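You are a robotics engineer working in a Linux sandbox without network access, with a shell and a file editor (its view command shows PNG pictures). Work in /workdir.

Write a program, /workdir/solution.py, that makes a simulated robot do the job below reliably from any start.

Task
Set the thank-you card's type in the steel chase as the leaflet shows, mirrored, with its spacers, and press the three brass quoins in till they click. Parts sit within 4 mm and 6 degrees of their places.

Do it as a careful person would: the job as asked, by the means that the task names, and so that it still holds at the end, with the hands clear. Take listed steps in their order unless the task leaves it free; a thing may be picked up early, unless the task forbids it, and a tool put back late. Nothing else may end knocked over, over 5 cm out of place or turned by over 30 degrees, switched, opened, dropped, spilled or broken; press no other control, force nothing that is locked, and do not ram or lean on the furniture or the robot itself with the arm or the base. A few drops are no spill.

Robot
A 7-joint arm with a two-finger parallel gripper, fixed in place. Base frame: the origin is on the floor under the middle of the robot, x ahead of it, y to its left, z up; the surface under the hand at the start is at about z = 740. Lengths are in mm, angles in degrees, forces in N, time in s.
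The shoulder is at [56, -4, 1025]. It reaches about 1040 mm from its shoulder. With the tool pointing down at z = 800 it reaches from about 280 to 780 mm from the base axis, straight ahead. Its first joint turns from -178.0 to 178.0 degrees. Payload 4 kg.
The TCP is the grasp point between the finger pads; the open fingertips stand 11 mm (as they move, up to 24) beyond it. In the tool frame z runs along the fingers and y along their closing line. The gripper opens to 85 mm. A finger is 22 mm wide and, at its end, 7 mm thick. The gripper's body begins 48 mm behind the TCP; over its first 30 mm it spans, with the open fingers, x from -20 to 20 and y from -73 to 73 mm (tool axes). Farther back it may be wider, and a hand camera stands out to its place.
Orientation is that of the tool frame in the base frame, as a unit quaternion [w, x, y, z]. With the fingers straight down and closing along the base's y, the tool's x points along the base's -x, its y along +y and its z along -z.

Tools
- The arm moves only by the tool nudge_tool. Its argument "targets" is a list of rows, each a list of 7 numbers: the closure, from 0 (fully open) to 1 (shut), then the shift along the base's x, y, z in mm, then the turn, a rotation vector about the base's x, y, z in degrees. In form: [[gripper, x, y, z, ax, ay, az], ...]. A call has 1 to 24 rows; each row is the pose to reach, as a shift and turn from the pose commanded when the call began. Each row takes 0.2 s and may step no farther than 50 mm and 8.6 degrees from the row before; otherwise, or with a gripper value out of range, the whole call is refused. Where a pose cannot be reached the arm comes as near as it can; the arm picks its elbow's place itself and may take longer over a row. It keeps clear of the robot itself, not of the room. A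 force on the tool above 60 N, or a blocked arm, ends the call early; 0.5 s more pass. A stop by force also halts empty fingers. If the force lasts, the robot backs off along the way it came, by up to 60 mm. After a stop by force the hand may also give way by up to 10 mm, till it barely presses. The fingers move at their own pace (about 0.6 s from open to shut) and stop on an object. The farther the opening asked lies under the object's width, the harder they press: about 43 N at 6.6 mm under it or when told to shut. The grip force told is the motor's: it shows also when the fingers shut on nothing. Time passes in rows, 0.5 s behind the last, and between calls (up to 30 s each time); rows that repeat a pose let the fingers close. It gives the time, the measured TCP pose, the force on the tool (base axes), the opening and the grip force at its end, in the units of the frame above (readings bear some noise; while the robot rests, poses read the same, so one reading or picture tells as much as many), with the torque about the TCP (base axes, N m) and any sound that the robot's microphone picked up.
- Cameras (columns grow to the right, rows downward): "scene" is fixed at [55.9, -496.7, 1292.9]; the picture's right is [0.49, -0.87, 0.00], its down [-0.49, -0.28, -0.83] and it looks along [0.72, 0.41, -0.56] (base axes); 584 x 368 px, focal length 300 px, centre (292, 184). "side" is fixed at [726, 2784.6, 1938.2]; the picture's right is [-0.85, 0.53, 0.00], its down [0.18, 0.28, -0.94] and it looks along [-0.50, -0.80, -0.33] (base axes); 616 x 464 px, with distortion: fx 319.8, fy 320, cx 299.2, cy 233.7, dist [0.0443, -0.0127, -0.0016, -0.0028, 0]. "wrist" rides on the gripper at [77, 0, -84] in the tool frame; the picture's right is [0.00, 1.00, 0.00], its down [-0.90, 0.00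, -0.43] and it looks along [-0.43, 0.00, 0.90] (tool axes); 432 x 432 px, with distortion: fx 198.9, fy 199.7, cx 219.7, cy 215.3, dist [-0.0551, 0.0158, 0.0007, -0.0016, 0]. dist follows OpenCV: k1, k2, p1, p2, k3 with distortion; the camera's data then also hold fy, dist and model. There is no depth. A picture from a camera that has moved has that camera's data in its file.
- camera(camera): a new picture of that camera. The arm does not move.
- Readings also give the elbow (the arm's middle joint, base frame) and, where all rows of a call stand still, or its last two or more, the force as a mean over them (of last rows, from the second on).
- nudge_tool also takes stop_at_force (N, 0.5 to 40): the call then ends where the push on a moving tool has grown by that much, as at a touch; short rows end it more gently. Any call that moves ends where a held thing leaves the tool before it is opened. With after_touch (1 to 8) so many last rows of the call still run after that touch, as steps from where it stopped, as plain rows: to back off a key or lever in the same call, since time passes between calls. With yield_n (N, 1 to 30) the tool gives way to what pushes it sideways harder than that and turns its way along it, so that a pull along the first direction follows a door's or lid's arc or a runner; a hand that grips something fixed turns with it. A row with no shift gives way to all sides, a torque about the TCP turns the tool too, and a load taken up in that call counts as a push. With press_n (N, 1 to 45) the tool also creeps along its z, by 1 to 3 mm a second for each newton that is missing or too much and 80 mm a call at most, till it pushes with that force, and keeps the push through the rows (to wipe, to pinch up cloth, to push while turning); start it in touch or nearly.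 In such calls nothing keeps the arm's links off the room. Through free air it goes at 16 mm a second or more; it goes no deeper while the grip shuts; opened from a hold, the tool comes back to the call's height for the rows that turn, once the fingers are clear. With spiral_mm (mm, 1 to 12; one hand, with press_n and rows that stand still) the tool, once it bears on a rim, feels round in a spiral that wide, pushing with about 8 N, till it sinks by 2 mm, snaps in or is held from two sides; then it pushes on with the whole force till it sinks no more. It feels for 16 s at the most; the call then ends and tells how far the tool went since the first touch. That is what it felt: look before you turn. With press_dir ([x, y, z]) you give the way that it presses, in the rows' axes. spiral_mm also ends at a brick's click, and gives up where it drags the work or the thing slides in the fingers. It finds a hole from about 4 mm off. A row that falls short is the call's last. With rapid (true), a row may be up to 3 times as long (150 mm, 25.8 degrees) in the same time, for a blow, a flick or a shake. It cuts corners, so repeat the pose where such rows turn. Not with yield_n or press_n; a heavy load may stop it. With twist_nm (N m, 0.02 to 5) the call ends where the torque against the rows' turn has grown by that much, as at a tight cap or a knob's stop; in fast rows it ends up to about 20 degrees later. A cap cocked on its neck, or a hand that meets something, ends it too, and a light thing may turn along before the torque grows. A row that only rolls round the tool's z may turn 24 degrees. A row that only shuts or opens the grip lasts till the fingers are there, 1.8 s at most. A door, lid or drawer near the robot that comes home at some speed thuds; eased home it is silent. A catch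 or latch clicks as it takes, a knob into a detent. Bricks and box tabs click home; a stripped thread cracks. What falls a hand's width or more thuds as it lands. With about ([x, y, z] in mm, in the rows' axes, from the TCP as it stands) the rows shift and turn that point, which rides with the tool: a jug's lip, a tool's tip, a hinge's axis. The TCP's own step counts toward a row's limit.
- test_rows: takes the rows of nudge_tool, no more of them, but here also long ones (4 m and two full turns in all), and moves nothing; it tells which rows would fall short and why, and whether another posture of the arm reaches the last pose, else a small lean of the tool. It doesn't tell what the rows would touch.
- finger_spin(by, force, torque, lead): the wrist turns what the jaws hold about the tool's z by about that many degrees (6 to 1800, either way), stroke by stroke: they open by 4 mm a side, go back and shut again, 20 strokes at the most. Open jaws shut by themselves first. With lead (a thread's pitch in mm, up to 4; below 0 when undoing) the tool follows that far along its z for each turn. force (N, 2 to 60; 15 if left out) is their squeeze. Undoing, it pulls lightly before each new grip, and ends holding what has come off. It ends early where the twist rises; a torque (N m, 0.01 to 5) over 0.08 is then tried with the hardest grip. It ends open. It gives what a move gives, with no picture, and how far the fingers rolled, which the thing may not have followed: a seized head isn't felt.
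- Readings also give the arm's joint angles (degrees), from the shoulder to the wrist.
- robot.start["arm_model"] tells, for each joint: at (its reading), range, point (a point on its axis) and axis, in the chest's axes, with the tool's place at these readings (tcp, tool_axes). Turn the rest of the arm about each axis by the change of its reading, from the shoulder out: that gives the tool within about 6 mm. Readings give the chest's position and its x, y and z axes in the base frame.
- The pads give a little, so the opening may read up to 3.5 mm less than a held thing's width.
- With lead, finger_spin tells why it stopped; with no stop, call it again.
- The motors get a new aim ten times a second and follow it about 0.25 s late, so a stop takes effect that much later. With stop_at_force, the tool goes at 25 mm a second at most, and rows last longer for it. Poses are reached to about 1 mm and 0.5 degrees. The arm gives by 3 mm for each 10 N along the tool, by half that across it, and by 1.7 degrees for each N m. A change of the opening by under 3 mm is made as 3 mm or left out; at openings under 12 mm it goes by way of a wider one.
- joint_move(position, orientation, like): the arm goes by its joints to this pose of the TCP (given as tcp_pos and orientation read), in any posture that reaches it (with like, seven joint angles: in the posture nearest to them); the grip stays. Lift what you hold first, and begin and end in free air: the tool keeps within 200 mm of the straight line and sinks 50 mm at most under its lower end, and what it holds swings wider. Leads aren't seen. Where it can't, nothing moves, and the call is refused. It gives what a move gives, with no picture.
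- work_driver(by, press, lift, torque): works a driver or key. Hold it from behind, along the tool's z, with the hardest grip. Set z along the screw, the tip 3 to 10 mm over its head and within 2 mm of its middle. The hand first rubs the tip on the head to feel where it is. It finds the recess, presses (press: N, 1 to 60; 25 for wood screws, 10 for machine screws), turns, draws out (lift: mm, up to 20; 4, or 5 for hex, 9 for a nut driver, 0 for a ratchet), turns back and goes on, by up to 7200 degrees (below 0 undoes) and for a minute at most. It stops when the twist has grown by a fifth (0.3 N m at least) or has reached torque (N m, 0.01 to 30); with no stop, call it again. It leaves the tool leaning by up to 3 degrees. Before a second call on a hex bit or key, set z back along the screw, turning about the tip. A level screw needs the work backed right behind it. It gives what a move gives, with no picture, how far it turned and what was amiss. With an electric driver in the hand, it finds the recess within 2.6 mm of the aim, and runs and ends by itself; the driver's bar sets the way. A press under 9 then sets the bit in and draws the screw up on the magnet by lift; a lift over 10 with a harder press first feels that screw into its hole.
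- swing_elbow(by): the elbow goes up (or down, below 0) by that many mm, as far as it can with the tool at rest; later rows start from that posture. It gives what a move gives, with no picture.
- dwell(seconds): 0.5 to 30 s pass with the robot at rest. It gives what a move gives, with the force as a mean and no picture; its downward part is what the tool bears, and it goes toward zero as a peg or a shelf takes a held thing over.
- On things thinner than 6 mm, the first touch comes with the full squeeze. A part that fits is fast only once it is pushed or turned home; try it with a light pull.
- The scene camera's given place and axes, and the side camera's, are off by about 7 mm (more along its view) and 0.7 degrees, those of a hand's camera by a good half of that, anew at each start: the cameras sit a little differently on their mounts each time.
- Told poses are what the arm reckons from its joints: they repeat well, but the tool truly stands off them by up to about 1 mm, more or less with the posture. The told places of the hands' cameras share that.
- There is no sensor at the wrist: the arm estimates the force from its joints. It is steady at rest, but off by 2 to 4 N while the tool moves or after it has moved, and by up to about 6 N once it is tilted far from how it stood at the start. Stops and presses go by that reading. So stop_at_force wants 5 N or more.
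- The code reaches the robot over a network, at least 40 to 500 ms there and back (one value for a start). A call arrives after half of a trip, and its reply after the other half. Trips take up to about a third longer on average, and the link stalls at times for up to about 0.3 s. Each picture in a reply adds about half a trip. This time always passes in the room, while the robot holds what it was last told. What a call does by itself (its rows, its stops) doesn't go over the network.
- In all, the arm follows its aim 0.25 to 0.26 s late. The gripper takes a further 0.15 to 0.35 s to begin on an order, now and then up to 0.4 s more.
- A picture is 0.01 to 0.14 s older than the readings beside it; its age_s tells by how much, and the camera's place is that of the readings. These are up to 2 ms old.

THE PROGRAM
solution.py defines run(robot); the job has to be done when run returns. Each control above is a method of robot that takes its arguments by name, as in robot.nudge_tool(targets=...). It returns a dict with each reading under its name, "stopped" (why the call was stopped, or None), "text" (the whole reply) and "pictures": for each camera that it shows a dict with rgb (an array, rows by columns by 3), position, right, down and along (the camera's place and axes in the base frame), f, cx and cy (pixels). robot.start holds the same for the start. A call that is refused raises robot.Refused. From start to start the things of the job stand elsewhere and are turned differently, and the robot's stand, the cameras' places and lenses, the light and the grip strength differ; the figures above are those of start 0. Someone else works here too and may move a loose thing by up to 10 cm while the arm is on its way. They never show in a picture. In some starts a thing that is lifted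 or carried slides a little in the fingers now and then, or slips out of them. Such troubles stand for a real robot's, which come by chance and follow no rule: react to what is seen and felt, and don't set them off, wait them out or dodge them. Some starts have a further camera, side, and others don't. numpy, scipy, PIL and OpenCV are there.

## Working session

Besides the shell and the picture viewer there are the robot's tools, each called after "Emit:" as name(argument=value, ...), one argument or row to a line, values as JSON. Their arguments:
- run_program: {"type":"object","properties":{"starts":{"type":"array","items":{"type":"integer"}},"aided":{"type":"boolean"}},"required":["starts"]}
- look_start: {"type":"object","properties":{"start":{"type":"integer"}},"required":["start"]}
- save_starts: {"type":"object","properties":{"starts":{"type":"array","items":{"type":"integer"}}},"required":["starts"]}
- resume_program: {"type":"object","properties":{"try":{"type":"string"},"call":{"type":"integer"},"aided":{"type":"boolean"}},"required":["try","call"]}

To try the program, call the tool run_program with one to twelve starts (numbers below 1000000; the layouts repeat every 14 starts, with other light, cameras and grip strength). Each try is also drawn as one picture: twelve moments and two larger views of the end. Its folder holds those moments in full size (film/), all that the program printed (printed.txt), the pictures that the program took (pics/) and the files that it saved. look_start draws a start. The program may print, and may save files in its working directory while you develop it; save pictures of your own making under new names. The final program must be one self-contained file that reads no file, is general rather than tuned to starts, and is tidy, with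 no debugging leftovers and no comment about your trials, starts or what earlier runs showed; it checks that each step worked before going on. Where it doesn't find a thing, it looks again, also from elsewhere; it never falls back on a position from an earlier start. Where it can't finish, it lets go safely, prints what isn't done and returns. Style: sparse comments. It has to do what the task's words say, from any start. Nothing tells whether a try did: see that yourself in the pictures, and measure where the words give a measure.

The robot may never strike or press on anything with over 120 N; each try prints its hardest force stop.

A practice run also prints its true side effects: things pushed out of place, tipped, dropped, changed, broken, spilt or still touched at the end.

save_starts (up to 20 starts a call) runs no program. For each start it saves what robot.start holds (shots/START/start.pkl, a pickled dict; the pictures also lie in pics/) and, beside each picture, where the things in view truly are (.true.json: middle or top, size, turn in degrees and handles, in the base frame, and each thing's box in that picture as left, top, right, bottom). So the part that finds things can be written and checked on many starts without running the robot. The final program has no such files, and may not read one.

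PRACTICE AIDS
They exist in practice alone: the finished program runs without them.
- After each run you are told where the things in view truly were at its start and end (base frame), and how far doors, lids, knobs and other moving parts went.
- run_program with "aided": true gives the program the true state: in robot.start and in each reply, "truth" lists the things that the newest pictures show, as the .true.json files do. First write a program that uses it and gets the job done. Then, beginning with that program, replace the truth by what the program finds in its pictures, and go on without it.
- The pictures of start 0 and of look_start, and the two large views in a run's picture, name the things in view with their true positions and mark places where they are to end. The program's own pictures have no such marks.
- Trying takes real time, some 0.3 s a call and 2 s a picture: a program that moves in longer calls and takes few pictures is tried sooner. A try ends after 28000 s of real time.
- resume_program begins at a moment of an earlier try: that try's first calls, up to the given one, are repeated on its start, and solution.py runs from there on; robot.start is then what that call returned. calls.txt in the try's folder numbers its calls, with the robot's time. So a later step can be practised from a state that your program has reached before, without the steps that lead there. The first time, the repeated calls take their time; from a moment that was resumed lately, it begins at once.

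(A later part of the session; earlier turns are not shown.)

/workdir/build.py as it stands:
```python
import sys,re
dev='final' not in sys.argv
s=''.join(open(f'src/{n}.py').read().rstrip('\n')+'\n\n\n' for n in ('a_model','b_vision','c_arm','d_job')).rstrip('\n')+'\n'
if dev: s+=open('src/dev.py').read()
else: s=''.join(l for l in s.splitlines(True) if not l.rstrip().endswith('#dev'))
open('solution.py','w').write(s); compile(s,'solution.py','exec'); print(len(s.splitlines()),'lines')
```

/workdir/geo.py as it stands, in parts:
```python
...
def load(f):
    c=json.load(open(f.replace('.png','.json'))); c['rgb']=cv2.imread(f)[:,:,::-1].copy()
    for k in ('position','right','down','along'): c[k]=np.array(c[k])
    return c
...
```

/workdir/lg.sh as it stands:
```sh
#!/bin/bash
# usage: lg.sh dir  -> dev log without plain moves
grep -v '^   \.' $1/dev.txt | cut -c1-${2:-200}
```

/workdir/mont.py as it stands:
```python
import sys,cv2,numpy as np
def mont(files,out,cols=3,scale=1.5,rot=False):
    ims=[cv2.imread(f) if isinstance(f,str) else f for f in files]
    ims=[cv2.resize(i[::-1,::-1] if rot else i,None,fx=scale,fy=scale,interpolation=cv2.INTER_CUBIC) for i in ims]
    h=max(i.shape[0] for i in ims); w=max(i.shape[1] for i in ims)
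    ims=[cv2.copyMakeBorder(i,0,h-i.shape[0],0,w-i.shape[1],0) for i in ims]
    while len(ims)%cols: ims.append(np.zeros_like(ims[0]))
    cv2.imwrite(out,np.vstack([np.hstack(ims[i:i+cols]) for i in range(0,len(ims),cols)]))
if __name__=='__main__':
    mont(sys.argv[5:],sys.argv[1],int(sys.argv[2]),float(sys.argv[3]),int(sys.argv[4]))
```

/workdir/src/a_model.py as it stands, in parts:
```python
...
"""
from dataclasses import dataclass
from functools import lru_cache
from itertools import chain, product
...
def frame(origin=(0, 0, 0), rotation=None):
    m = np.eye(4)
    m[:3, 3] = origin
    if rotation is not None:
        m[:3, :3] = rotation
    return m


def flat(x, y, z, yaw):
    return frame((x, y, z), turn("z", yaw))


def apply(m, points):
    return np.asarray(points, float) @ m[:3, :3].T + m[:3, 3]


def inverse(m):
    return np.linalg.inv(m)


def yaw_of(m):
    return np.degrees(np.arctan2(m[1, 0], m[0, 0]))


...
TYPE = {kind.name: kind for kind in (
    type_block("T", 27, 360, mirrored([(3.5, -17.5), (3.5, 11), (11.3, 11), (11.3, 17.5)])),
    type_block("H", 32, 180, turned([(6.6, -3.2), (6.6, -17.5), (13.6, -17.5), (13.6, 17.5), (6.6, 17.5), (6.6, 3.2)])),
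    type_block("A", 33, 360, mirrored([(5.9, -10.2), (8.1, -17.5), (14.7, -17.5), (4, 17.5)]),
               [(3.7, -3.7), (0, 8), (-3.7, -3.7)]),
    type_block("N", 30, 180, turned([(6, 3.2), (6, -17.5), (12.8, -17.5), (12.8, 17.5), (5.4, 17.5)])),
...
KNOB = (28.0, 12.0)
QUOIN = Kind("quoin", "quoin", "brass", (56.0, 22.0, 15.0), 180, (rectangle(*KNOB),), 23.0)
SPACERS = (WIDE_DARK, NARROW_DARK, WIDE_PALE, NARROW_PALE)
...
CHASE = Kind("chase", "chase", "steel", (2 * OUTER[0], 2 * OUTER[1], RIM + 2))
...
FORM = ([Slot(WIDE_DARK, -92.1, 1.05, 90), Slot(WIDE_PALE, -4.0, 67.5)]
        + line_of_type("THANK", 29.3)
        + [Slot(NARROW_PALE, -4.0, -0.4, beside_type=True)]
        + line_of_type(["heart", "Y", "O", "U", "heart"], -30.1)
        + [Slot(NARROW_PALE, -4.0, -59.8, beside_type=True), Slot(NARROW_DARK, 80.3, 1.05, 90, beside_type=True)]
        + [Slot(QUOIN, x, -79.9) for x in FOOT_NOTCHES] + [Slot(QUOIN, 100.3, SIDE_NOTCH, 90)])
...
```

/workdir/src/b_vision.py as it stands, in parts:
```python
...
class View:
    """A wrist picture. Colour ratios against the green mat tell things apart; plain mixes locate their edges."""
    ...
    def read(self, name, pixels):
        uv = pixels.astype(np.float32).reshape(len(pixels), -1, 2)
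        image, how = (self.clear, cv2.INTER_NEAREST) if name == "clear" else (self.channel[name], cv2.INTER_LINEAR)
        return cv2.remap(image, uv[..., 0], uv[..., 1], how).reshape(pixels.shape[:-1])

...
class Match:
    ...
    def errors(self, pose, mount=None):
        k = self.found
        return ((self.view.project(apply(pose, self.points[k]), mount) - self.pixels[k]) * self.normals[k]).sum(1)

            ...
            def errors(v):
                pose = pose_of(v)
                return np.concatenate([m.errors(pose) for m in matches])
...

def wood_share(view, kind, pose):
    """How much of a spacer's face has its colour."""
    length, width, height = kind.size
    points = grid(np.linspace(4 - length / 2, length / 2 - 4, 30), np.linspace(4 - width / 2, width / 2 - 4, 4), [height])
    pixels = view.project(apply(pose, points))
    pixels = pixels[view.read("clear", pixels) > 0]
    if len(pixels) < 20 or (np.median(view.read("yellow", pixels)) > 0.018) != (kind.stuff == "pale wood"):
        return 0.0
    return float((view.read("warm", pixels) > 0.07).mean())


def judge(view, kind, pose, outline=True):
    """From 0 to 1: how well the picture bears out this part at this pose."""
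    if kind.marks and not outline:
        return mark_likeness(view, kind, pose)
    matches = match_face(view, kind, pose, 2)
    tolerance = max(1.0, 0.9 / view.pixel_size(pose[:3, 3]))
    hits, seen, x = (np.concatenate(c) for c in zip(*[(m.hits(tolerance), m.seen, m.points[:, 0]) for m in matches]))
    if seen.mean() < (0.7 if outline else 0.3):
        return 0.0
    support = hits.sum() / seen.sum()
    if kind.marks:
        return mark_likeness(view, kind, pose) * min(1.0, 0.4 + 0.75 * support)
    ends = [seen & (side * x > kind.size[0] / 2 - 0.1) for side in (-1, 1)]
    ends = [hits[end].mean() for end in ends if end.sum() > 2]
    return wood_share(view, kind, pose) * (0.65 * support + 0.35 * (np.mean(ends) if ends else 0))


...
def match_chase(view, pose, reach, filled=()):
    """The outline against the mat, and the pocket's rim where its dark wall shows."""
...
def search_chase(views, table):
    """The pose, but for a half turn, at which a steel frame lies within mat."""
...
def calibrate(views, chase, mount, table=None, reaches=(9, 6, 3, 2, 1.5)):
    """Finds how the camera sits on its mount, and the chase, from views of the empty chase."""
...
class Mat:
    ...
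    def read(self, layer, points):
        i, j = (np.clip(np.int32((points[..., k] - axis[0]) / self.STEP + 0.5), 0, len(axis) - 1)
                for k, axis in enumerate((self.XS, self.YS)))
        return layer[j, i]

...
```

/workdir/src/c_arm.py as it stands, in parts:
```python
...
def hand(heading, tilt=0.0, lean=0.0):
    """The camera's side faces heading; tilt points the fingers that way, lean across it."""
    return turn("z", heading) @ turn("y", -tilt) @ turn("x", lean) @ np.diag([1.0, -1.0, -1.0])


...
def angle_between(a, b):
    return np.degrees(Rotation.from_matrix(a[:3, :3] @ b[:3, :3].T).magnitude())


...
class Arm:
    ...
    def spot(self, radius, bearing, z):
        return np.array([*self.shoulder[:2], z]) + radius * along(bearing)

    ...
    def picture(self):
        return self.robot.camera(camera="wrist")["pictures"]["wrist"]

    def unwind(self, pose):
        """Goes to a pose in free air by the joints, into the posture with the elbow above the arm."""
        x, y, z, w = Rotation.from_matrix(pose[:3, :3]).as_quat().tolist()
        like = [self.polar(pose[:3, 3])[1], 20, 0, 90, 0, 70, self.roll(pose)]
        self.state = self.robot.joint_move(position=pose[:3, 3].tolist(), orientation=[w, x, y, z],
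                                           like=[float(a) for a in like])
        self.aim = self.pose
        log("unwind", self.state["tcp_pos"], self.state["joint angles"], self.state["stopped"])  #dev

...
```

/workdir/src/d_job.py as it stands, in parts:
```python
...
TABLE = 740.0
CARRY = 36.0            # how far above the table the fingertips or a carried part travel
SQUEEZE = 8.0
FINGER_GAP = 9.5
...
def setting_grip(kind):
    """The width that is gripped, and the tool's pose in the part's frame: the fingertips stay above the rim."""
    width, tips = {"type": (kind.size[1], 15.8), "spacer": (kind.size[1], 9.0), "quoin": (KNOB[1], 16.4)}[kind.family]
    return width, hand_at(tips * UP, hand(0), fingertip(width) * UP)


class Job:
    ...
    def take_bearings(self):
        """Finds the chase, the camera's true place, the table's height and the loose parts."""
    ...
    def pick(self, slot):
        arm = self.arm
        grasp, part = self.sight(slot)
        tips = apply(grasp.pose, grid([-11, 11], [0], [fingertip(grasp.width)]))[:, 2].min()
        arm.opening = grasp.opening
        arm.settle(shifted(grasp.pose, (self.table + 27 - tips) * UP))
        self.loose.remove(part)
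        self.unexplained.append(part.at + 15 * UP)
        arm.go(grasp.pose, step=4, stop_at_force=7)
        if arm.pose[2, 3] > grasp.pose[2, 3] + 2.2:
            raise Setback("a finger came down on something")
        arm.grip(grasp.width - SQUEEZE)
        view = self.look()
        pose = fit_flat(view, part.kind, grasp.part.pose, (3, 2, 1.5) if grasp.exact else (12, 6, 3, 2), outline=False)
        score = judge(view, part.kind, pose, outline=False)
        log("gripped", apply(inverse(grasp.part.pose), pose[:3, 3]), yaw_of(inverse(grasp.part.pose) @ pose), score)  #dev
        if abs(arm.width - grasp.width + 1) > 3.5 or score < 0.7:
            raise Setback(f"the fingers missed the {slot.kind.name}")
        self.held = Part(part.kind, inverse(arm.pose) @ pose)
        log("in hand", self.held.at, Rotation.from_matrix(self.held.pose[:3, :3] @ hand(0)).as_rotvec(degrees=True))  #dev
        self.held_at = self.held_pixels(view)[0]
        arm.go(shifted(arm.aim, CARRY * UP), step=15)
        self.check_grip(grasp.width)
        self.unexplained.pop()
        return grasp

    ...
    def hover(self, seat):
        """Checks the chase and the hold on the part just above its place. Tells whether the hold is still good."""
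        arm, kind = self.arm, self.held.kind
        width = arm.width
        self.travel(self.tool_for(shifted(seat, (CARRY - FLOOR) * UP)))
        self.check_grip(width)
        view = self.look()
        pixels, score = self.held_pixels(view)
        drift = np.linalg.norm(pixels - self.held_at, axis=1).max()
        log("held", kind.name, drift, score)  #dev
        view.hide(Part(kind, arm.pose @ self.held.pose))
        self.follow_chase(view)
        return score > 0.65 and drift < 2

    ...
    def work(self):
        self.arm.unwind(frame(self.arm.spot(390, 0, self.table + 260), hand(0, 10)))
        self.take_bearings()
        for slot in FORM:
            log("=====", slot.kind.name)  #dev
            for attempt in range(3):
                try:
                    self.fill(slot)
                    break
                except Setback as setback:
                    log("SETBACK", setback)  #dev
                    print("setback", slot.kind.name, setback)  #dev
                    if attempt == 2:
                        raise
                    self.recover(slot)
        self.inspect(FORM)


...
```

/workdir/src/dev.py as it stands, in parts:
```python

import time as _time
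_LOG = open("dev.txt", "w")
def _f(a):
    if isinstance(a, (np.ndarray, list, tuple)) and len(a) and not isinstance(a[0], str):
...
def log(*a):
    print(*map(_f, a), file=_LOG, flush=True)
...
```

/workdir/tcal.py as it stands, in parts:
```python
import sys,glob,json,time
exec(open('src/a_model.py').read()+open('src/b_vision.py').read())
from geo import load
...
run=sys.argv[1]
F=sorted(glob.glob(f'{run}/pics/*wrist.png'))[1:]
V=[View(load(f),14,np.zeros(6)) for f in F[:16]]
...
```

View /workdir/v/a.png

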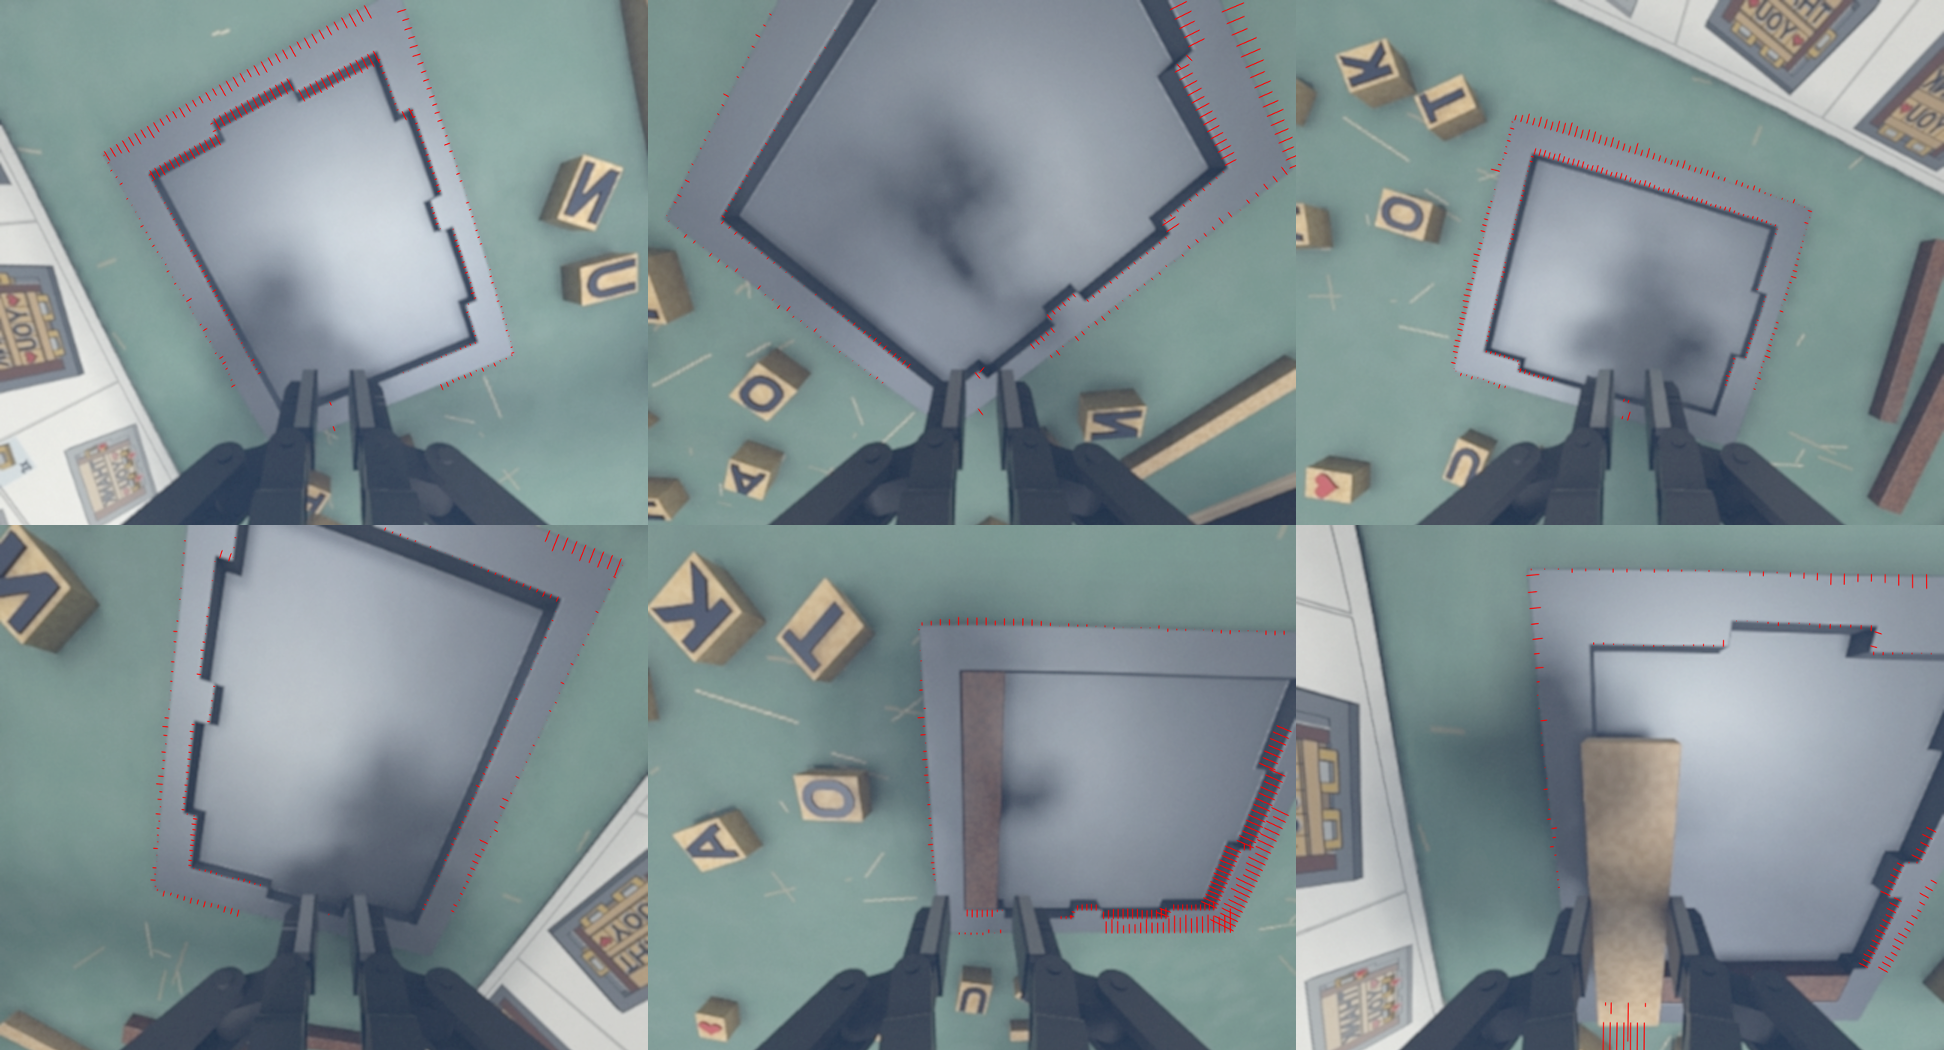

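```bash
cd /workdir && for s in 0 1 2 3 5 7 11; do python3 -c "
import json;d=json.load(open('shots/$s/pics/000_wrist.json'));print($s,{k:d[k] for k in ('f','fy','cx','cy','dist') if k in d})"; done; for s in 14 28; do python3 -c "
import json;d=json.load(open('runs/013_start$s/pics/000_wrist.json'));print($s,{k:d[k] for k in ('f','fy','cx','cy','dist') if k in d})"; done
cat > tcal2.py <<'EOF'
import sys,glob,json,time
exec(open('src/a_model.py').read()+open('src/b_vision.py').read())
from geo import load
np.set_printoptions(precision=3,suppress=True,linewidth=200)
for run,k in [('runs/012_start5',12),('runs/012_start3',12),('runs/011_start0',12)]+[(f'runs/007_start{s}',8) for s in range(1,8)]:
    F=sorted(glob.glob(f'{run}/pics/*wrist.png'))[1:]
    V=[View(load(f),14 if k==12 else 85,np.zeros(6)) for f in F[:k+4]]
    c=search_chase(V[:k],740); V=V[k:]
    R=[calibrate(V,c@flat(0,0,0,a),np.zeros(6)) for a in (0,180)]
    c,m,q=max(R,key=lambda r:r[2])
    c,m,q=calibrate(V,c,m,740.3,(2,1.5))
    M=[x for v in V for x in match_chase(v,c,2.5)]
    P0=dict(V[0].picture)
    def res(v,mode):
        L=np.zeros(7); L[:len(v)-9]=v[9:] if mode=='lens' else 0
        for w in V:
            w.picture.update(f=P0['f']*(1+L[0]/100),fy=P0['fy']*(1+L[0]/100),cx=P0['cx']+L[1],cy=P0['cy']+L[2],dist=np.array(P0['dist'])+[L[3]/100,0,L[4]/100,L[5]/100,0])
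        out=[]
        for x in M:
            pose=flat(v[0],v[1],740.3,v[2])
            if mode=='pose':
                i=V.index(x.view); pose=frame(v[9+3*i:12+3*i])@pose
            out.append(x.errors(pose,v[3:9]))
        return np.concatenate(out)
    x0=[*c[:2,3],yaw_of(c),*m]
    print(run)
    for mode,n in (('lens',0),('lens',3),('lens',6)):
        r=least_squares(res,x0+[0]*n,args=(mode,),loss='soft_l1',f_scale=0.5,x_scale='jac')
        print('  ',mode,n,'rms',np.sqrt(np.mean(r.fun**2)).round(3),r.x)
EOF
python3 tcal2.py
```

```text
0 {'f': 198.9, 'fy': 199.7, 'cx': 219.7, 'cy': 215.3, 'dist': [-0.0551, 0.0158, 0.0007, -0.0016, 0]}
1 {'f': 198.9, 'fy': 199.7, 'cx': 219.7, 'cy': 215.3, 'dist': [-0.0551, 0.0158, 0.0007, -0.0016, 0]}
2 {'f': 198.9, 'fy': 199.7, 'cx': 219.7, 'cy': 215.3, 'dist': [-0.0551, 0.0158, 0.0007, -0.0016, 0]}
3 {'f': 198.9, 'fy': 199.7, 'cx': 219.7, 'cy': 215.3, 'dist': [-0.0551, 0.0158, 0.0007, -0.0016, 0]}
5 {'f': 198.9, 'fy': 199.7, 'cx': 219.7, 'cy': 215.3, 'dist': [-0.0551, 0.0158, 0.0007, -0.0016, 0]}
7 {'f': 198.9, 'fy': 199.7, 'cx': 219.7, 'cy': 215.3, 'dist': [-0.0551, 0.0158, 0.0007, -0.0016, 0]}
11 {'f': 198.9, 'fy': 199.7, 'cx': 219.7, 'cy': 215.3, 'dist': [-0.0551, 0.0158, 0.0007, -0.0016, 0]}
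14 {'f': 198.9, 'fy': 199.7, 'cx': 219.7, 'cy': 215.3, 'dist': [-0.0551, 0.0158, 0.0007, -0.0016, 0]}
28 {'f': 198.9, 'fy': 199.7, 'cx': 219.7, 'cy': 215.3, 'dist': [-0.0551, 0.0158, 0.0007, -0.0016, 0]}
runs/012_start5
   lens 0 rms 0.451 [635.585  14.838 -84.574   0.364  -6.834  -7.387   0.354   0.578   0.238]
   lens 3 rms 0.381 [635.565  14.791 -84.71   -0.388  -7.96   -4.78   -0.137   0.677   0.063  -1.064  -0.937  -2.988]
   lens 6 rms 0.371 [635.564  14.781 -84.731  -0.669  -7.18   -4.293   0.287   0.628   0.022  -1.193  -0.976  -0.985  -0.236   0.227   0.018]
runs/012_start3
   lens 0 rms 0.25 [ 452.238  -22.335 -177.969    2.511    1.014    3.035   -0.037   -0.096   -0.316]
   lens 3 rms 0.241 [ 452.24   -22.326 -178.052    2.157    1.18     2.475   -0.002   -0.088   -0.409    0.311   -0.27     0.305]
   lens 6 rms 0.218 [ 452.231  -22.334 -178.002    2.55     0.92     3.878    0.004   -0.141   -0.351   -0.218    0.194    0.137   -0.481   -0.097    0.029]
runs/011_start0
   lens 0 rms 0.263 [446.402  35.169 -40.179   4.013   0.145   1.493   0.015  -0.425   0.21 ]
   lens 3 rms 0.251 [446.338  35.207 -40.384   3.377  -0.282   1.386  -0.023  -0.355  -0.001   0.099  -0.687  -0.593]
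   lens 6 rms 0.247 [446.307  35.21  -40.468   2.993  -0.012   1.936   0.186  -0.237  -0.074  -0.066  -1.318   0.373  -0.357   0.027  -0.084]
runs/007_start1
   lens 0 rms 0.278 [ 623.537 -100.844  -90.074    3.957   -1.649   -0.077    0.182    0.036    0.095]
   lens 3 rms 0.264 [ 623.517 -100.843  -90.136    3.664   -1.926    0.911    0.025    0.055    0.025   -0.452   -0.294   -0.894]
   lens 6 rms 0.262 [ 623.516 -100.834  -90.213    3.317   -1.71     1.029    0.157    0.173   -0.044   -0.474   -0.928   -0.275   -0.084    0.062   -0.062]
runs/007_start2
   lens 0 rms 0.229 [472.431 -93.188  -4.841  -2.553  -0.959  -5.576   0.184  -0.114   0.346]
   lens 3 rms 0.221 [472.419 -93.182  -4.956  -2.906  -0.999  -5.192   0.173  -0.074   0.232  -0.218  -0.382  -0.069]
   lens 6 rms 0.212 [472.424 -93.178  -4.997  -2.958  -0.785  -4.377   0.362   0.088   0.208  -0.48   -0.949   0.75   -0.331   0.053  -0.066]
runs/007_start3
   lens 0 rms 0.237 [ 452.143  -22.175 -177.903    2.096    1.151    3.086   -0.047   -0.176   -0.296]
   lens 3 rms 0.224 [ 452.136  -22.174 -177.876    2.288    0.77     3.757   -0.216   -0.17    -0.265   -0.246    0.122   -1.051]
   lens 6 rms 0.199 [ 452.121  -22.198 -177.631    3.495    0.951    4.771   -0.073   -0.592   -0.052   -0.591    2.373   -0.358   -0.463   -0.017    0.217]
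runs/007_start4
   lens 0 rms 0.236 [ 623.406 -151.321  -89.628   -3.622    0.598   -0.462   -0.371   -0.588    0.584]
   lens 3 rms 0.234 [ 623.401 -151.304  -89.743   -4.007    0.647   -0.433   -0.367   -0.557    0.46    -0.013   -0.364    0.059]
   lens 6 rms 0.232 [ 623.402 -151.285  -89.819   -4.307    0.541   -0.398   -0.428   -0.398    0.404   -0.034   -1.1     -0.228   -0.005   -0.048   -0.08 ]
runs/007_start5
   lens 0 rms 0.253 [635.716  14.863 -84.218  -0.59   -6.978  -7.12    0.408   0.239   0.48 ]
   lens 3 rms 0.245 [635.711  14.858 -84.284  -0.757  -7.31   -6.557   0.265   0.291   0.411  -0.206  -0.315  -0.885]
   lens 6 rms 0.243 [635.707  14.867 -84.385  -1.226  -7.019  -6.455   0.444   0.466   0.317  -0.215  -1.226  -0.052  -0.083   0.094  -0.093]
runs/007_start6
   lens 0 rms 0.387 [ 626.551 -146.338  -90.133    2.227   -1.873    1.339    0.081    0.237    0.153]
   lens 3 rms 0.345 [ 626.565 -146.449  -90.273    1.98    -3.002    1.656   -0.276    0.405    0.015    0.109   -0.849   -2.498]
   lens 6 rms 0.325 [ 626.55  -146.369  -90.825   -0.282   -1.87     1.891    0.424    1.206   -0.49     0.137   -5.085    0.773   -0.219    0.388   -0.385]
runs/007_start7
   lens 0 rms 0.29 [ 550.011  -62.142 -170.616    1.846    0.704   -3.218    0.014   -0.396    0.308]
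   lens 3 rms 0.285 [ 549.999  -62.136 -170.768    1.291    0.728   -2.918    0.031   -0.365    0.151   -0.189   -0.488    0.093]
   lens 6 rms 0.253 [ 549.999  -62.137 -170.877    0.95     0.825   -1.291    0.242   -0.197    0.059   -0.738   -1.268    0.92    -0.653   -0.008   -0.079]
```

```bash
cd /workdir && python3 - <<'EOF'
import re
def sub(path, old, new, n=1):
    s=open(path).read(); assert s.count(old)>=1, (path, old); open(path,'w').write(s.replace(old,new) if n==0 else s.replace(old,new,n))
sub('src/a_model.py','from dataclasses import dataclass\n','import time\nfrom dataclasses import dataclass\n')
sub('src/c_arm.py','''        return self.robot.camera(camera="wrist")["pictures"]["wrist"]
''','''        time.sleep(0.4)   # a picture is older than its readings, so the arm has to be at rest
        before = self.pose  #dev
        self.state = self.robot.camera(camera="wrist")
        log("   . pic", self.state["time"], self.pose[:3, 3] - before[:3, 3], angle_between(self.pose, before))  #dev
        return self.state["pictures"]["wrist"]
''')
sub('src/b_vision.py','''def wood_share(view, kind, pose):
''','''def wood_share(view, kind, pose, any_wood):
''')
sub('src/b_vision.py','''    if len(pixels) < 20 or (np.median(view.read("yellow", pixels)) > 0.018) != (kind.stuff == "pale wood"):
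''','''    if len(pixels) < 20 or not any_wood and (np.median(view.read("yellow", pixels)) > 0.018) != (kind.stuff == "pale wood"):
''')
sub('src/b_vision.py','return wood_share(view, kind, pose) *','return wood_share(view, kind, pose, not outline) *')
sub('src/d_job.py','''    width, tips = {"type": (kind.size[1], 15.8), "spacer": (kind.size[1], 9.0), "quoin": (KNOB[1], 16.4)}[kind.family]
''','''    width, tips = kind.size[1], 10.0 if kind.family == "type" else 4.5
''')
sub('src/d_job.py','CARRY = 36.0','CARRY = 38.0')
sub('src/d_job.py','SQUEEZE = 8.0','SQUEEZE = 7.0')
sub('src/d_job.py','or score < 0.7:','or score < 0.55:')
sub('src/d_job.py','return score > 0.65 and drift < 2','return True')
sub('src/d_job.py','''        self.arm.unwind(frame(self.arm.spot(390, 0, self.table + 260), hand(0, 10)))
        self.take_bearings()
        for slot in FORM:
''','''        if not restore(self):  #dev
          self.arm.unwind(frame(self.arm.spot(390, 0, self.table + 260), hand(0, 10)))
          self.take_bearings()
        for slot in FORM[len(self.filled):]:
            checkpoint(self)  #dev
            if slot.kind is QUOIN: return  #dev
''')
open('src/dev.py','a').write('''import pickle as _pickle
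_KNOWN = [*TYPE.values(), *SPACERS, QUOIN, CHASE, *FORM]
class _P(_pickle.Pickler):
    def persistent_id(self, o):
        if isinstance(o, (Kind, Slot)): return next((i for i, k in enumerate(_KNOWN) if k is o), None)
        return {Part: "Part", Mat: "Mat"}.get(o) if isinstance(o, type) else None
class _U(_pickle.Unpickler):
    def persistent_load(self, i): return globals()[i] if isinstance(i, str) else _KNOWN[i]
def checkpoint(job, name=None):
    name = name or f"ck{len(job.filled)}"
    state = {k: v for k, v in job.__dict__.items() if k != "arm"}
    with open(f"{name}.pkl", "wb") as f: _P(f).dump((state, job.arm.opening))
    log("   . checkpoint", name, job.arm.state["time"])
def restore(job):
    if job.arm.state["time"] < 1: return False
    state, job.arm.opening = _U(open(open("/workdir/resume.txt").read().strip(), "rb")).load()
    job.__dict__.update(state)
    return True
''')
EOF
python3 build.py
```

```text
1389 lines
```

Emit:
run_program(
  starts=[14,5],
)

```text
start 14: the program crashed; ended at 11 s after 3 calls; force stops 0; side effects: none; picture: runs/014_start14/film.png
truly, at the start (base frame, mm): steel chase middle [446.0, 35.0, 749.0], turned -41.0 degrees; wide dark spacer middle [750.0, -139.0, 747.0], turned 110.0 degrees; narrow dark spacer middle [592.0, -192.0, 747.0], turned 4.0 degrees; wide pale spacer middle [547.0, -511.0, 747.0], turned -32.0 degrees; letter t type middle [560.0, 488.0, 752.0], turned -46.0 degrees; letter h type middle [625.0, 246.0, 752.0], turned -108.0 degrees; letter a type middle [696.0, 74.0, 752.0], turned -14.0 degrees; letter n type middle [620.0, 375.0, 752.0], turned -11.0 degrees; letter k type middle [762.0, 79.0, 752.0], turned 93.0 degrees; narrow pale spacer middle [608.0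, -272.0, 747.0], turned 4.0 degrees; heart ornament middle [472.0, 318.0, 752.0], turned 144.0 degrees; letter y type middle [659.0, -96.0, 752.0], turned 155.0 degrees; letter o type middle [750.0, 171.0, 752.0], turned -109.0 degrees; letter u type middle [785.0, 379.0, 752.0], turned -134.0 degrees; heart ornament middle [732.0, 279.0, 752.0], turned 90.0 degrees; narrow pale spacer middle [553.0, -357.0, 747.0], turned -22.0 degrees
truly, at the end (base frame, mm): steel chase middle [446.0, 35.0, 749.0], turned -41.0 degrees; wide dark spacer middle [750.0, -139.0, 747.0], turned 110.0 degrees; narrow dark spacer middle [592.0, -192.0, 747.0], turned 4.0 degrees; wide pale spacer middle [547.0, -511.0, 747.0], turned -32.0 degrees; letter t type middle [560.0, 488.0, 752.0], turned -46.0 degrees; letter h type middle [625.0, 246.0, 752.0], turned -108.0 degrees; letter a type middle [696.0, 74.0, 752.0], turned -14.0 degrees; letter n type middle [620.0, 375.0, 752.0], turned -11.0 degrees; letter k type middle [762.0, 79.0, 752.0], turned 93.0 degrees; narrow pale spacer middle [608.0, -272.0, 747.0], turned 4.0 degrees; heart ornament middle [472.0, 318.0, 752.0], turned 144.0 degrees; letter y type middle [659.0, -96.0, 752.0], turned 155.0 degrees; letter o type middle [750.0, 171.0, 752.0], turned -109.0 degrees; letter u type middle [785.0, 379.0, 752.0], turned -134.0 degrees; heart ornament middle [732.0, 279.0, 752.0], turned 90.0 degrees; narrow pale spacer middle [553.0, -357.0, 747.0], turned -22.0 degrees
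Traceback (most recent call last):
  File "solution.py", line 1341, in run
    job.work()
    ~~~~~~~~^^
  File "solution.py", line 1320, in work
    self.take_bearings()
    ~~~~~~~~~~~~~~~~~~^^
  File "solution.py", line 915, in take_bearings
    survey = self.survey()
  File "solution.py", line 889, in survey
    views.append(self.look())
                 ~~~~~~~~~^^
  File "solution.py", line 870, in look
    return View(self.arm.picture(), max(self.arm.width, 0), self.mount)
                ~~~~~~~~~~~~~~~~^^
  File "solution.py", line 745, in picture
    log("   . pic", self.state["time"], self.pose[:3, 3] - before[:3, 3], angle_between(self.pose, before))  #dev
                    ~~~~~~~~~~^^^^^^^^
KeyError: 'time'

start 5: the program crashed; ended at 10 s after 3 calls; force stops 0; side effects: none; picture: runs/014_start5/film.png
truly, at the start (base frame, mm): steel chase middle [636.0, 14.0, 749.0], turned -84.0 degrees; wide dark spacer middle [618.0, -292.0, 747.0], turned 1.0 degrees; narrow dark spacer middle [695.0, -237.0, 747.0], turned -171.0 degrees; wide pale spacer middle [570.0, -485.0, 747.0], turned -165.0 degrees; letter t type middle [721.0, 204.0, 752.0], turned 44.0 degrees; letter h type middle [621.0, 419.0, 752.0], turned 137.0 degrees; letter a type middle [582.0, 303.0, 752.0], turned 23.0 degrees; letter n type middle [448.0, 28.0, 752.0], turned -33.0 degrees; letter k type middle [725.0, 270.0, 752.0], turned -142.0 degrees; narrow pale spacer middle [385.0, -28.0, 747.0], turned -82.0 degrees; heart ornament middle [372.0, 205.0, 752.0], turned 13.0 degrees; letter y type middle [684.0, 349.0, 752.0], turned -8.0 degrees; letter o type middle [627.0, 208.0, 752.0], turned -176.0 degrees; letter u type middle [440.0,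 93.0, 752.0], turned 87.0 degrees; heart ornament middle [357.0, 369.0, 752.0], turned -101.0 degrees; narrow pale spacer middle [493.0, -362.0, 747.0], turned -24.0 degrees
truly, at the end (base frame, mm): steel chase middle [636.0, 14.0, 749.0], turned -84.0 degrees; wide dark spacer middle [618.0, -292.0, 747.0], turned 1.0 degrees; narrow dark spacer middle [695.0, -237.0, 747.0], turned -171.0 degrees; wide pale spacer middle [570.0, -485.0, 747.0], turned -165.0 degrees; letter t type middle [721.0, 204.0, 752.0], turned 44.0 degrees; letter h type middle [621.0, 419.0, 752.0], turned 137.0 degrees; letter a type middle [582.0, 303.0, 752.0], turned 23.0 degrees; letter n type middle [448.0, 28.0, 752.0], turned -33.0 degrees; letter k type middle [725.0, 270.0, 752.0], turned -142.0 degrees; narrow pale spacer middle [385.0, -28.0, 747.0], turned -82.0 degrees; heart ornament middle [372.0, 205.0, 752.0], turned 13.0 degrees; letter y type middle [684.0, 349.0, 752.0], turned -8.0 degrees; letter o type middle [627.0, 208.0, 752.0], turned -176.0 degrees; letter u type middle [440.0, 93.0, 752.0], turned 87.0 degrees; heart ornament middle [357.0, 369.0, 752.0], turned -101.0 degrees; narrow pale spacer middle [493.0, -362.0, 747.0], turned -24.0 degrees
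Traceback (most recent call last):
  File "solution.py", line 1341, in run
    job.work()
    ~~~~~~~~^^
  File "solution.py", line 1320, in work
    self.take_bearings()
    ~~~~~~~~~~~~~~~~~~^^
  File "solution.py", line 915, in take_bearings
    survey = self.survey()
  File "solution.py", line 889, in survey
    views.append(self.look())
                 ~~~~~~~~~^^
  File "solution.py", line 870, in look
    return View(self.arm.picture(), max(self.arm.width, 0), self.mount)
                ~~~~~~~~~~~~~~~~^^
  File "solution.py", line 745, in picture
    log("   . pic", self.state["time"], self.pose[:3, 3] - before[:3, 3], angle_between(self.pose, before))  #dev
                    ~~~~~~~~~~^^^^^^^^
KeyError: 'time'
```

```bash
cd /workdir && python3 - <<'EOF'
s=open('src/c_arm.py').read()
a=s.index('        before = self.pose  #dev'); b=s.index('    def unwind')
s=s[:a]+'''        picture = self.robot.camera(camera="wrist")["pictures"]["wrist"]
        log("   . pic", apply(inverse(self.pose), picture["position"]), 57.3 * (np.array(picture["right"]) @ self.pose[:3, :3])[[0, 2]], 57.3 * (np.array(picture["along"]) @ self.pose[:3, :3])[0])  #dev
        return picture

'''+s[b:]
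open('src/c_arm.py','w').write(s)
EOF
python3 build.py
```

```text
1388 lines
```

Emit:
run_program(
  starts=[14,5],
)

```text
start 14: the program ran to its end; ended at 362 s after 223 calls; force stops 0; side effects: none; picture: runs/015_start14/film.png
truly, at the start (base frame, mm): steel chase middle [446.0, 35.0, 749.0], turned -41.0 degrees; wide dark spacer middle [750.0, -139.0, 747.0], turned 110.0 degrees; narrow dark spacer middle [592.0, -192.0, 747.0], turned 4.0 degrees; wide pale spacer middle [547.0, -511.0, 747.0], turned -32.0 degrees; letter t type middle [560.0, 488.0, 752.0], turned -46.0 degrees; letter h type middle [625.0, 246.0, 752.0], turned -108.0 degrees; letter a type middle [696.0, 74.0, 752.0], turned -14.0 degrees; letter n type middle [620.0, 375.0, 752.0], turned -11.0 degrees; letter k type middle [762.0, 79.0, 752.0], turned 93.0 degrees; narrow pale spacer middle [608.0, -272.0, 747.0], turned 4.0 degrees; heart ornament middle [472.0, 318.0, 752.0], turned 144.0 degrees; letter y type middle [659.0, -96.0, 752.0], turned 155.0 degrees; letter o type middle [750.0, 171.0, 752.0], turned -109.0 degrees; letter u type middle [785.0, 379.0, 752.0], turned -134.0 degrees; heart ornament middle [732.0, 279.0, 752.0], turned 90.0 degrees; narrow pale spacer middle [553.0, -357.0, 747.0], turned -22.0 degrees
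truly, at the end (base frame, mm): steel chase middle [446.0, 35.0, 749.0], turned -41.0 degrees; wide dark spacer middle [377.0, 96.0, 751.0], turned -131.0 degrees; narrow dark spacer middle [592.0, -192.0, 747.0], turned 4.0 degrees; wide pale spacer middle [487.0, 90.0, 751.0], turned -41.0 degrees; letter t type middle [511.0, 19.0, 756.0], turned -40.0 degrees; letter h type middle [487.0, 40.0, 756.0], turned 140.0 degrees; letter a type middle [462.0, 61.0, 756.0], turned -40.0 degrees; letter n type middle [438.0, 81.0, 756.0], turned -40.0 degrees; letter k type middle [416.0, 100.0, 756.0], turned -40.0 degrees; narrow pale spacer middle [608.0, -272.0, 747.0], turned 4.0 degrees; heart ornament middle [376.0, 53.0, 756.0], turned -41.0 degrees; letter y type middle [659.0, -96.0, 752.0], turned 155.0 degrees; letter o type middle [750.0, 171.0, 752.0], turned -109.0 degrees; letter u type middle [785.0, 379.0, 752.0], turned -134.0 degrees; heart ornament middle [732.0, 279.0, 752.0], turned 90.0 degrees; narrow pale spacer middle [443.0, 38.0, 751.0], turned -40.0 degrees
setback U the U is out of reach
setback U the U is out of reach
setback U the U is out of reach
Not done: the U is out of reach

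start 5: the program ran to its end; ended at 365 s after 223 calls; force stops 0; side effects: none; picture: runs/015_start5/film.png
truly, at the start (base frame, mm): steel chase middle [636.0, 14.0, 749.0], turned -84.0 degrees; wide dark spacer middle [618.0, -292.0, 747.0], turned 1.0 degrees; narrow dark spacer middle [695.0, -237.0, 747.0], turned -171.0 degrees; wide pale spacer middle [570.0, -485.0, 747.0], turned -165.0 degrees; letter t type middle [721.0, 204.0, 752.0], turned 44.0 degrees; letter h type middle [621.0, 419.0, 752.0], turned 137.0 degrees; letter a type middle [582.0, 303.0, 752.0], turned 23.0 degrees; letter n type middle [448.0, 28.0, 752.0], turned -33.0 degrees; letter k type middle [725.0, 270.0, 752.0], turned -142.0 degrees; narrow pale spacer middle [385.0, -28.0, 747.0], turned -82.0 degrees; heart ornament middle [372.0, 205.0, 752.0], turned 13.0 degrees; letter y type middle [684.0, 349.0, 752.0], turned -8.0 degrees; letter o type middle [627.0, 208.0, 752.0], turned -176.0 degrees; letter u type middle [440.0, 93.0, 752.0], turned 87.0 degrees; heart ornament middle [357.0, 369.0, 752.0], turned -101.0 degrees; narrow pale spacer middle [493.0, -362.0, 747.0], turned -24.0 degrees
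truly, at the end (base frame, mm): steel chase middle [636.0, 14.0, 749.0], turned -84.0 degrees; wide dark spacer middle [628.0, 106.0, 751.0], turned 6.0 degrees; narrow dark spacer middle [695.0, -237.0, 747.0], turned -171.0 degrees; wide pale spacer middle [703.0, 24.0, 751.0], turned 96.0 degrees; letter t type middle [670.0, -42.0, 756.0], turned -86.0 degrees; letter h type middle [667.0, -11.0, 756.0], turned 96.0 degrees; letter a type middle [664.0, 21.0, 756.0], turned -84.0 degrees; letter n type middle [662.0, 53.0, 756.0], turned -84.0 degrees; letter k type middle [659.0, 82.0, 756.0], turned -84.0 degrees; narrow pale spacer middle [385.0, -28.0, 747.0], turned -82.0 degrees; heart ornament middle [372.0, 205.0, 752.0], turned 13.0 degrees; letter y type middle [684.0, 349.0, 752.0], turned -8.0 degrees; letter o type middle [627.0, 208.0, 752.0], turned -176.0 degrees; letter u type middle [440.0, 93.0, 752.0], turned 87.0 degrees; heart ornament middle [357.0, 369.0, 752.0], turned -101.0 degrees; narrow pale spacer middle [493.0, -362.0, 747.0], turned -24.0 degrees
setback narrow pale spacer no hold on the narrow pale spacer
setback narrow pale spacer no hold on the narrow pale spacer
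setback narrow pale spacer no hold on the narrow pale spacer
Not done: no hold on the narrow pale spacer
```

```bash
cd /workdir; ./lg.sh runs/015_start14 170 | grep -v -e '^follow' -e '^in hand' | tail -42; echo;  ./lg.sh runs/015_start5 170 | grep -v -e '^in hand' -e '^part at' | sed -n '2,3p;5,75p' | grep -v -e '^grasp.*exact True' | cut -c1-150; grep pic runs/015_start5/dev.txt | head -18
```

```text
gripped [-0.93 -0.65 0] 0.17 0.81
held A 0.13 0.76
part at [-0.67 0.48 6.6] [0.07 -0.13 0.02] F [-1.41 -5.28 2.4]
inspect A [0.81 0.42] -0.08 0.97
===== H
grasp H [624.57 244.98] 71.45 score 0.98 exact True cost 2.4 tilt 0 roll 47.99 skew 0 open 56 room 49.37
grasp H [624.5 245.31] 71.72 score 0.98 exact True cost 2.41 tilt 0 roll 48.22 skew 0 open 56 room 49.28
gripped [-0.64 0.09 0] -0.19 0.81
held H 0.77 0.75
part at [-1.19 0.7 5.8] [-0.15 0.12 -0.1] F [-0.6 -3.14 1.6]
inspect H [1.18 0.28] 0.15 0.94
===== T
grasp T [560.43 487.69] -45.85 score 0.98 exact True cost 4.51 tilt 0 roll -90.11 skew 0 open 56 room 74.3
grasp T [560.1 487.55] -45.6 score 0.98 exact True cost 4.49 tilt 0 roll -89.88 skew 0 open 56 room 74.3
gripped [-0.8 0.12 0] -0.2 0.92
held T 0.24 0.84
part at [-1.03 0.33 6.3] [0.18 -0.18 -0.28] F [0.69 -3.88 0.5]
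inspect T [1.76 -0.14] 0.73 0.97
===== narrow pale spacer
grasp narrow pale spacer [553.1 -356.97] 157.87 score 1 exact True cost 2.3 tilt 0 roll 13.78 skew 0 open 31 room 42.07
grasp narrow pale spacer [552.65 -357.08] 157.84 score 1 exact True cost 2.3 tilt 0 roll 13.78 skew 0 open 31 room 41.93
gripped [0.14 0.78 0] 0.08 0.98
held narrow pale spacer 0.67 0.85
part at [-0.62 -9.2 11.6] [0 -0.12 -0.01] F [0.32 -1.3 1]
pushed -1.98 [-6.3 -5.4 0.9]
pushed -1.92 [-4.7 -6.2 0.8]
inspect narrow pale spacer [-0.76 0.72] -0.11 0.74
===== heart
grasp heart [472.16 317.12] 143.39 score 0.97 exact True cost 5.29 tilt 0 roll 105.81 skew 0 open 56 room 88.52
grasp heart [471.65 317.32] 143.64 score 0.96 exact True cost 5.3 tilt 0 roll 106.01 skew 0 open 56 room 88.5
gripped [-0.68 0.69 0] 0.47 0.87
held heart 1.39 0.38
part at [-0.78 1.01 6.2] [0.01 0 -0.24] F [0.66 -4.31 -1.2]
inspect heart [0.26 -1.27] -0.08 0.91
===== U
grasp none U [784.29 378.48 740.34]
SETBACK the U is out of reach
grasp none U [784.29 378.48 740.34]
SETBACK the U is out of reach
grasp none U [784.29 378.48 740.34]
SETBACK the U is out of reach
setback the U is out of reach

chase [635.77 15 738.47] -84.89 [-1.35 -7.2 -5.22 0.42 0.24 -0.2] 0.99
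chase [635.77 14.92 740.33] -84.86 [-1.16 -5.94 -6.75 0.23 0.27 -0.15] 740.34
===== wide dark spacer
gripped [-0.99 0.14 0] -0.11 0.79
held wide dark spacer 2.31 0.64
follow [-0.5 -1.5 0] -0.05 0.94
follow [0.14 0.4 0] 0.1 0.98
inspect wide dark spacer [-0.04 -0.47] -0.14 1
===== wide pale spacer
gripped [-1.45 0.3 0] -0.21 0.95
held wide pale spacer 5.86 0.88
follow [-0.31 1.46 0] -0.03 1
follow [0.19 -0.41 0] -0.04 0.99
inspect wide pale spacer [0.47 -0.45] 0.25 1
===== K
grasp K [725.22 270.12] -142.14 score 0.9 exact False cost 21.05 tilt 0 roll 15.76 skew 0 open 56 room 14.39
grasp K [724.65 270.75] -142.02 score 0.9 exact False cost 21.06 tilt 0 roll 15.83 skew 0 open 56 room 14.39
gripped [1.13 -0.46 0] -0.31 0.87
gripped [1.6 -0.42 0] -0.53 0.85
held K 0.27 0.91
follow [0 -0.68 0] 0.1 0.9
follow [0.56 0 0] 0.02 0.94
inspect K [0.23 -0.27] -0.2 0.94
===== N
gripped [0.21 -0.62 0] -0.56 0.88
held N 0.81 0.8
follow [-0.82 0.5 0] -0.12 0.99
follow [0.49 -0.12 0] 0.03 0.99
inspect N [0.32 0.37] -0.38 0.97
===== A
gripped [-0.38 0.59 0] 0.32 0.79
held A 0.83 0.82
follow [-0.33 0.35 0] 0 0.99
follow [0.4 -0.22 0] -0.01 0.99
inspect A [0.05 -0.17] -0.42 0.97
===== H
gripped [0.22 -0.44 0] -1.27 0.78
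held H 0.91 0.82
follow [-0.42 0.48 0] 0.01 1
follow [0.33 -0.02 0] -0 0.98
inspect H [-0.26 -0.08] 0.76 0.97
===== T
gripped [-0.56 0.66 0] 0.4 0.95
held T 0.94 0.85
follow [0 0.27 0] -0.12 1
follow [0.18 0.05 0] 0.06 1
inspect T [0.58 -0.77] -0.99 0.95
===== narrow pale spacer
SETBACK no hold on the narrow pale spacer
   . pic [76.78 0.02 -85.35] [-0.02 -0.05] -24.7
   . pic [76.76 0.87 -85.61] [-0.24 0.1] -24.59
   . pic [76.8 0.65 -85.49] [-0.21 0.13] -24.56
   . pic [76.39 0.13 -85.99] [-0.11 -0.02] -24.55
   . pic [76.57 -0.39 -85.46] [0.08 -0.17] -24.63
   . pic [76.53 -0.02 -85.45] [-0.01 -0.03] -24.71
   . pic [76.52 -0.01 -86.5] [-0.05 -0.06] -24.45
   . pic [76.69 -0.05 -85.43] [0.01 -0.09] -24.6
   . pic [77.53 -0.14 -84.98] [-0.07 -0.04] -24.72
   . pic [77.01 0.92 -85.35] [-0.16 0.16] -24.66
   . pic [76.84 -0.73 -85.45] [0.02 -0.1] -24.69
   . pic [76.33 0.8 -85.67] [-0.07 -0.05] -24.65
   . pic [77.95 -0.6 -84.54] [0.17 -0.01] -24.85
   . pic [77.14 -0.64 -86.25] [-0.07 -0.06] -24.56
   . pic [76.59 0.95 -85.23] [-0.35 -0.01] -24.75
   . pic [76.97 -0.38 -85.25] [-0.26 -0.02] -24.82
   . pic [76.55 0.03 -85.49] [-0.03 -0.14] -24.69
   . pic [76.57 0.18 -85.61] [-0.13 0] -24.6
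```

```bash
cd /workdir && grep -A22 "===== narrow pale" runs/015_start5/dev.txt | cut -c1-170; python3 mont.py v/a.png 2 1.8 0 runs/015_start14/mat1.png runs/015_start5/mat1.png; ls runs/015_start14/pics | grep png | head -18 | tr '\n' ' '
```

```text
===== narrow pale spacer
grasp narrow pale spacer [493.44 -360.62] 155.4 score 1 exact True cost 4.34 tilt 0 roll 15.17 skew 0 open 31 room 100
   . 296.4 10  [493.4 -360.6 843.7] err [0.1 0.5 0.7] 0.43 F [-0.5 -0.1 0.6] w 31.2 0 j [-45 46 -9 77 8 58 10] 
   . pic [76.67 0.44 -85.1] [-0.28 -0.21] -24.78
grasp narrow pale spacer [384.96 -26.78] 97.81 score 1 exact True cost 4.34 tilt 0 roll -77.46 skew 0 open 31 room 46.36
   . 300 10  [385 -26.8 843.7] err [0.3 -0 -0.5] 0.47 F [-0.6 -0.8 1] w 31.2 0 j [0 21 6 126 -4 33 -74] 
   . pic [76.96 -0.1 -85.24] [0.06 -0.2] -24.83
grasp narrow pale spacer [492.65 -360.9] 155.44 score 1 exact True cost 4.34 tilt 0 roll 15.28 skew 0 open 31 room 100
   . 303.2 10  [492.6 -360.9 843.7] err [-0 -0.3 -0.4] 0.57 F [-0.4 -1.9 1.6] w 31.2 0.1 j [-45 46 -9 76 8 59 10] 
   . pic [76.23 0.1 -85.63] [-0.3 -0.2] -24.54
grasp narrow pale spacer [385.79 -27.92] 98.07 score 1 exact True cost 4.34 tilt 0 roll -77.02 skew 0 open 31 room 48
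   . 307 10  [385.8 -27.9 843.7] err [-0.3 0.3 -0.2] 0.17 F [-1.2 -0.6 0.8] w 31.2 0 j [-0 21 6 126 -4 33 -73] 
   . pic [77.22 0.14 -85.59] [0.04 -0.06] -24.68
grasp narrow pale spacer [492.74 -360.96] 155.43 score 1 exact True cost 4.34 tilt 0 roll 15.27 skew 0 open 31 room 100
   . 310.6 10  [492.7 -361 843.7] err [0.1 -0.5 -0] 0.26 F [-0.7 -0.9 -0.5] w 31.2 0.1 j [-45 46 -9 77 8 58 10] 
   . pic [76.04 -0.28 -85.69] [-0.07 -0.13] -24.58
grasp narrow pale spacer [385.28 -27.37] 98.04 score 1 exact True cost 4.34 tilt 0 roll -77.13 skew 0 open 31 room 46.36
   . 314.2 10  [385.3 -27.4 843.7] err [-0.4 0.6 -0] 0.29 F [-0.4 -0.6 0.4] w 31.2 0.1 j [-1 21 6 126 -4 33 -73] 
   . pic [77.83 -0.38 -85.2] [0.02 -0.12] -24.78
SETBACK no hold on the narrow pale spacer
   . 316.3 5  [385.2 -27.2 883.7] err [0.2 -0.3 -0] 0.29 F [-0.2 -1.1 0.4] w 31.2 0.1 j [0 16 6 122 -3 42 -74] 
grasp narrow pale spacer [492.82 -360.64] 155.4 score 1 exact True cost 4.34 tilt 0 roll 15.21 skew 0 open 31 room 100
   . 319 10  [492.8 -360.6 843.7] err [-0.3 -0.5 -0.3] 0.38 F [-1.9 -0.8 1] w 31.2 0 j [-44 46 -6 77 6 58 11] 
000_scene.png 000_side.png 000_wrist.png 004_wrist.png 006_wrist.png 009_wrist.png 011_wrist.png 013_wrist.png 016_wrist.png 018_wrist.png 021_wrist.png 024_wrist.png 026_wrist.png 029_wrist.png 031_wrist.png 034_wrist.png 036_wrist.png 039_wrist.png 
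```

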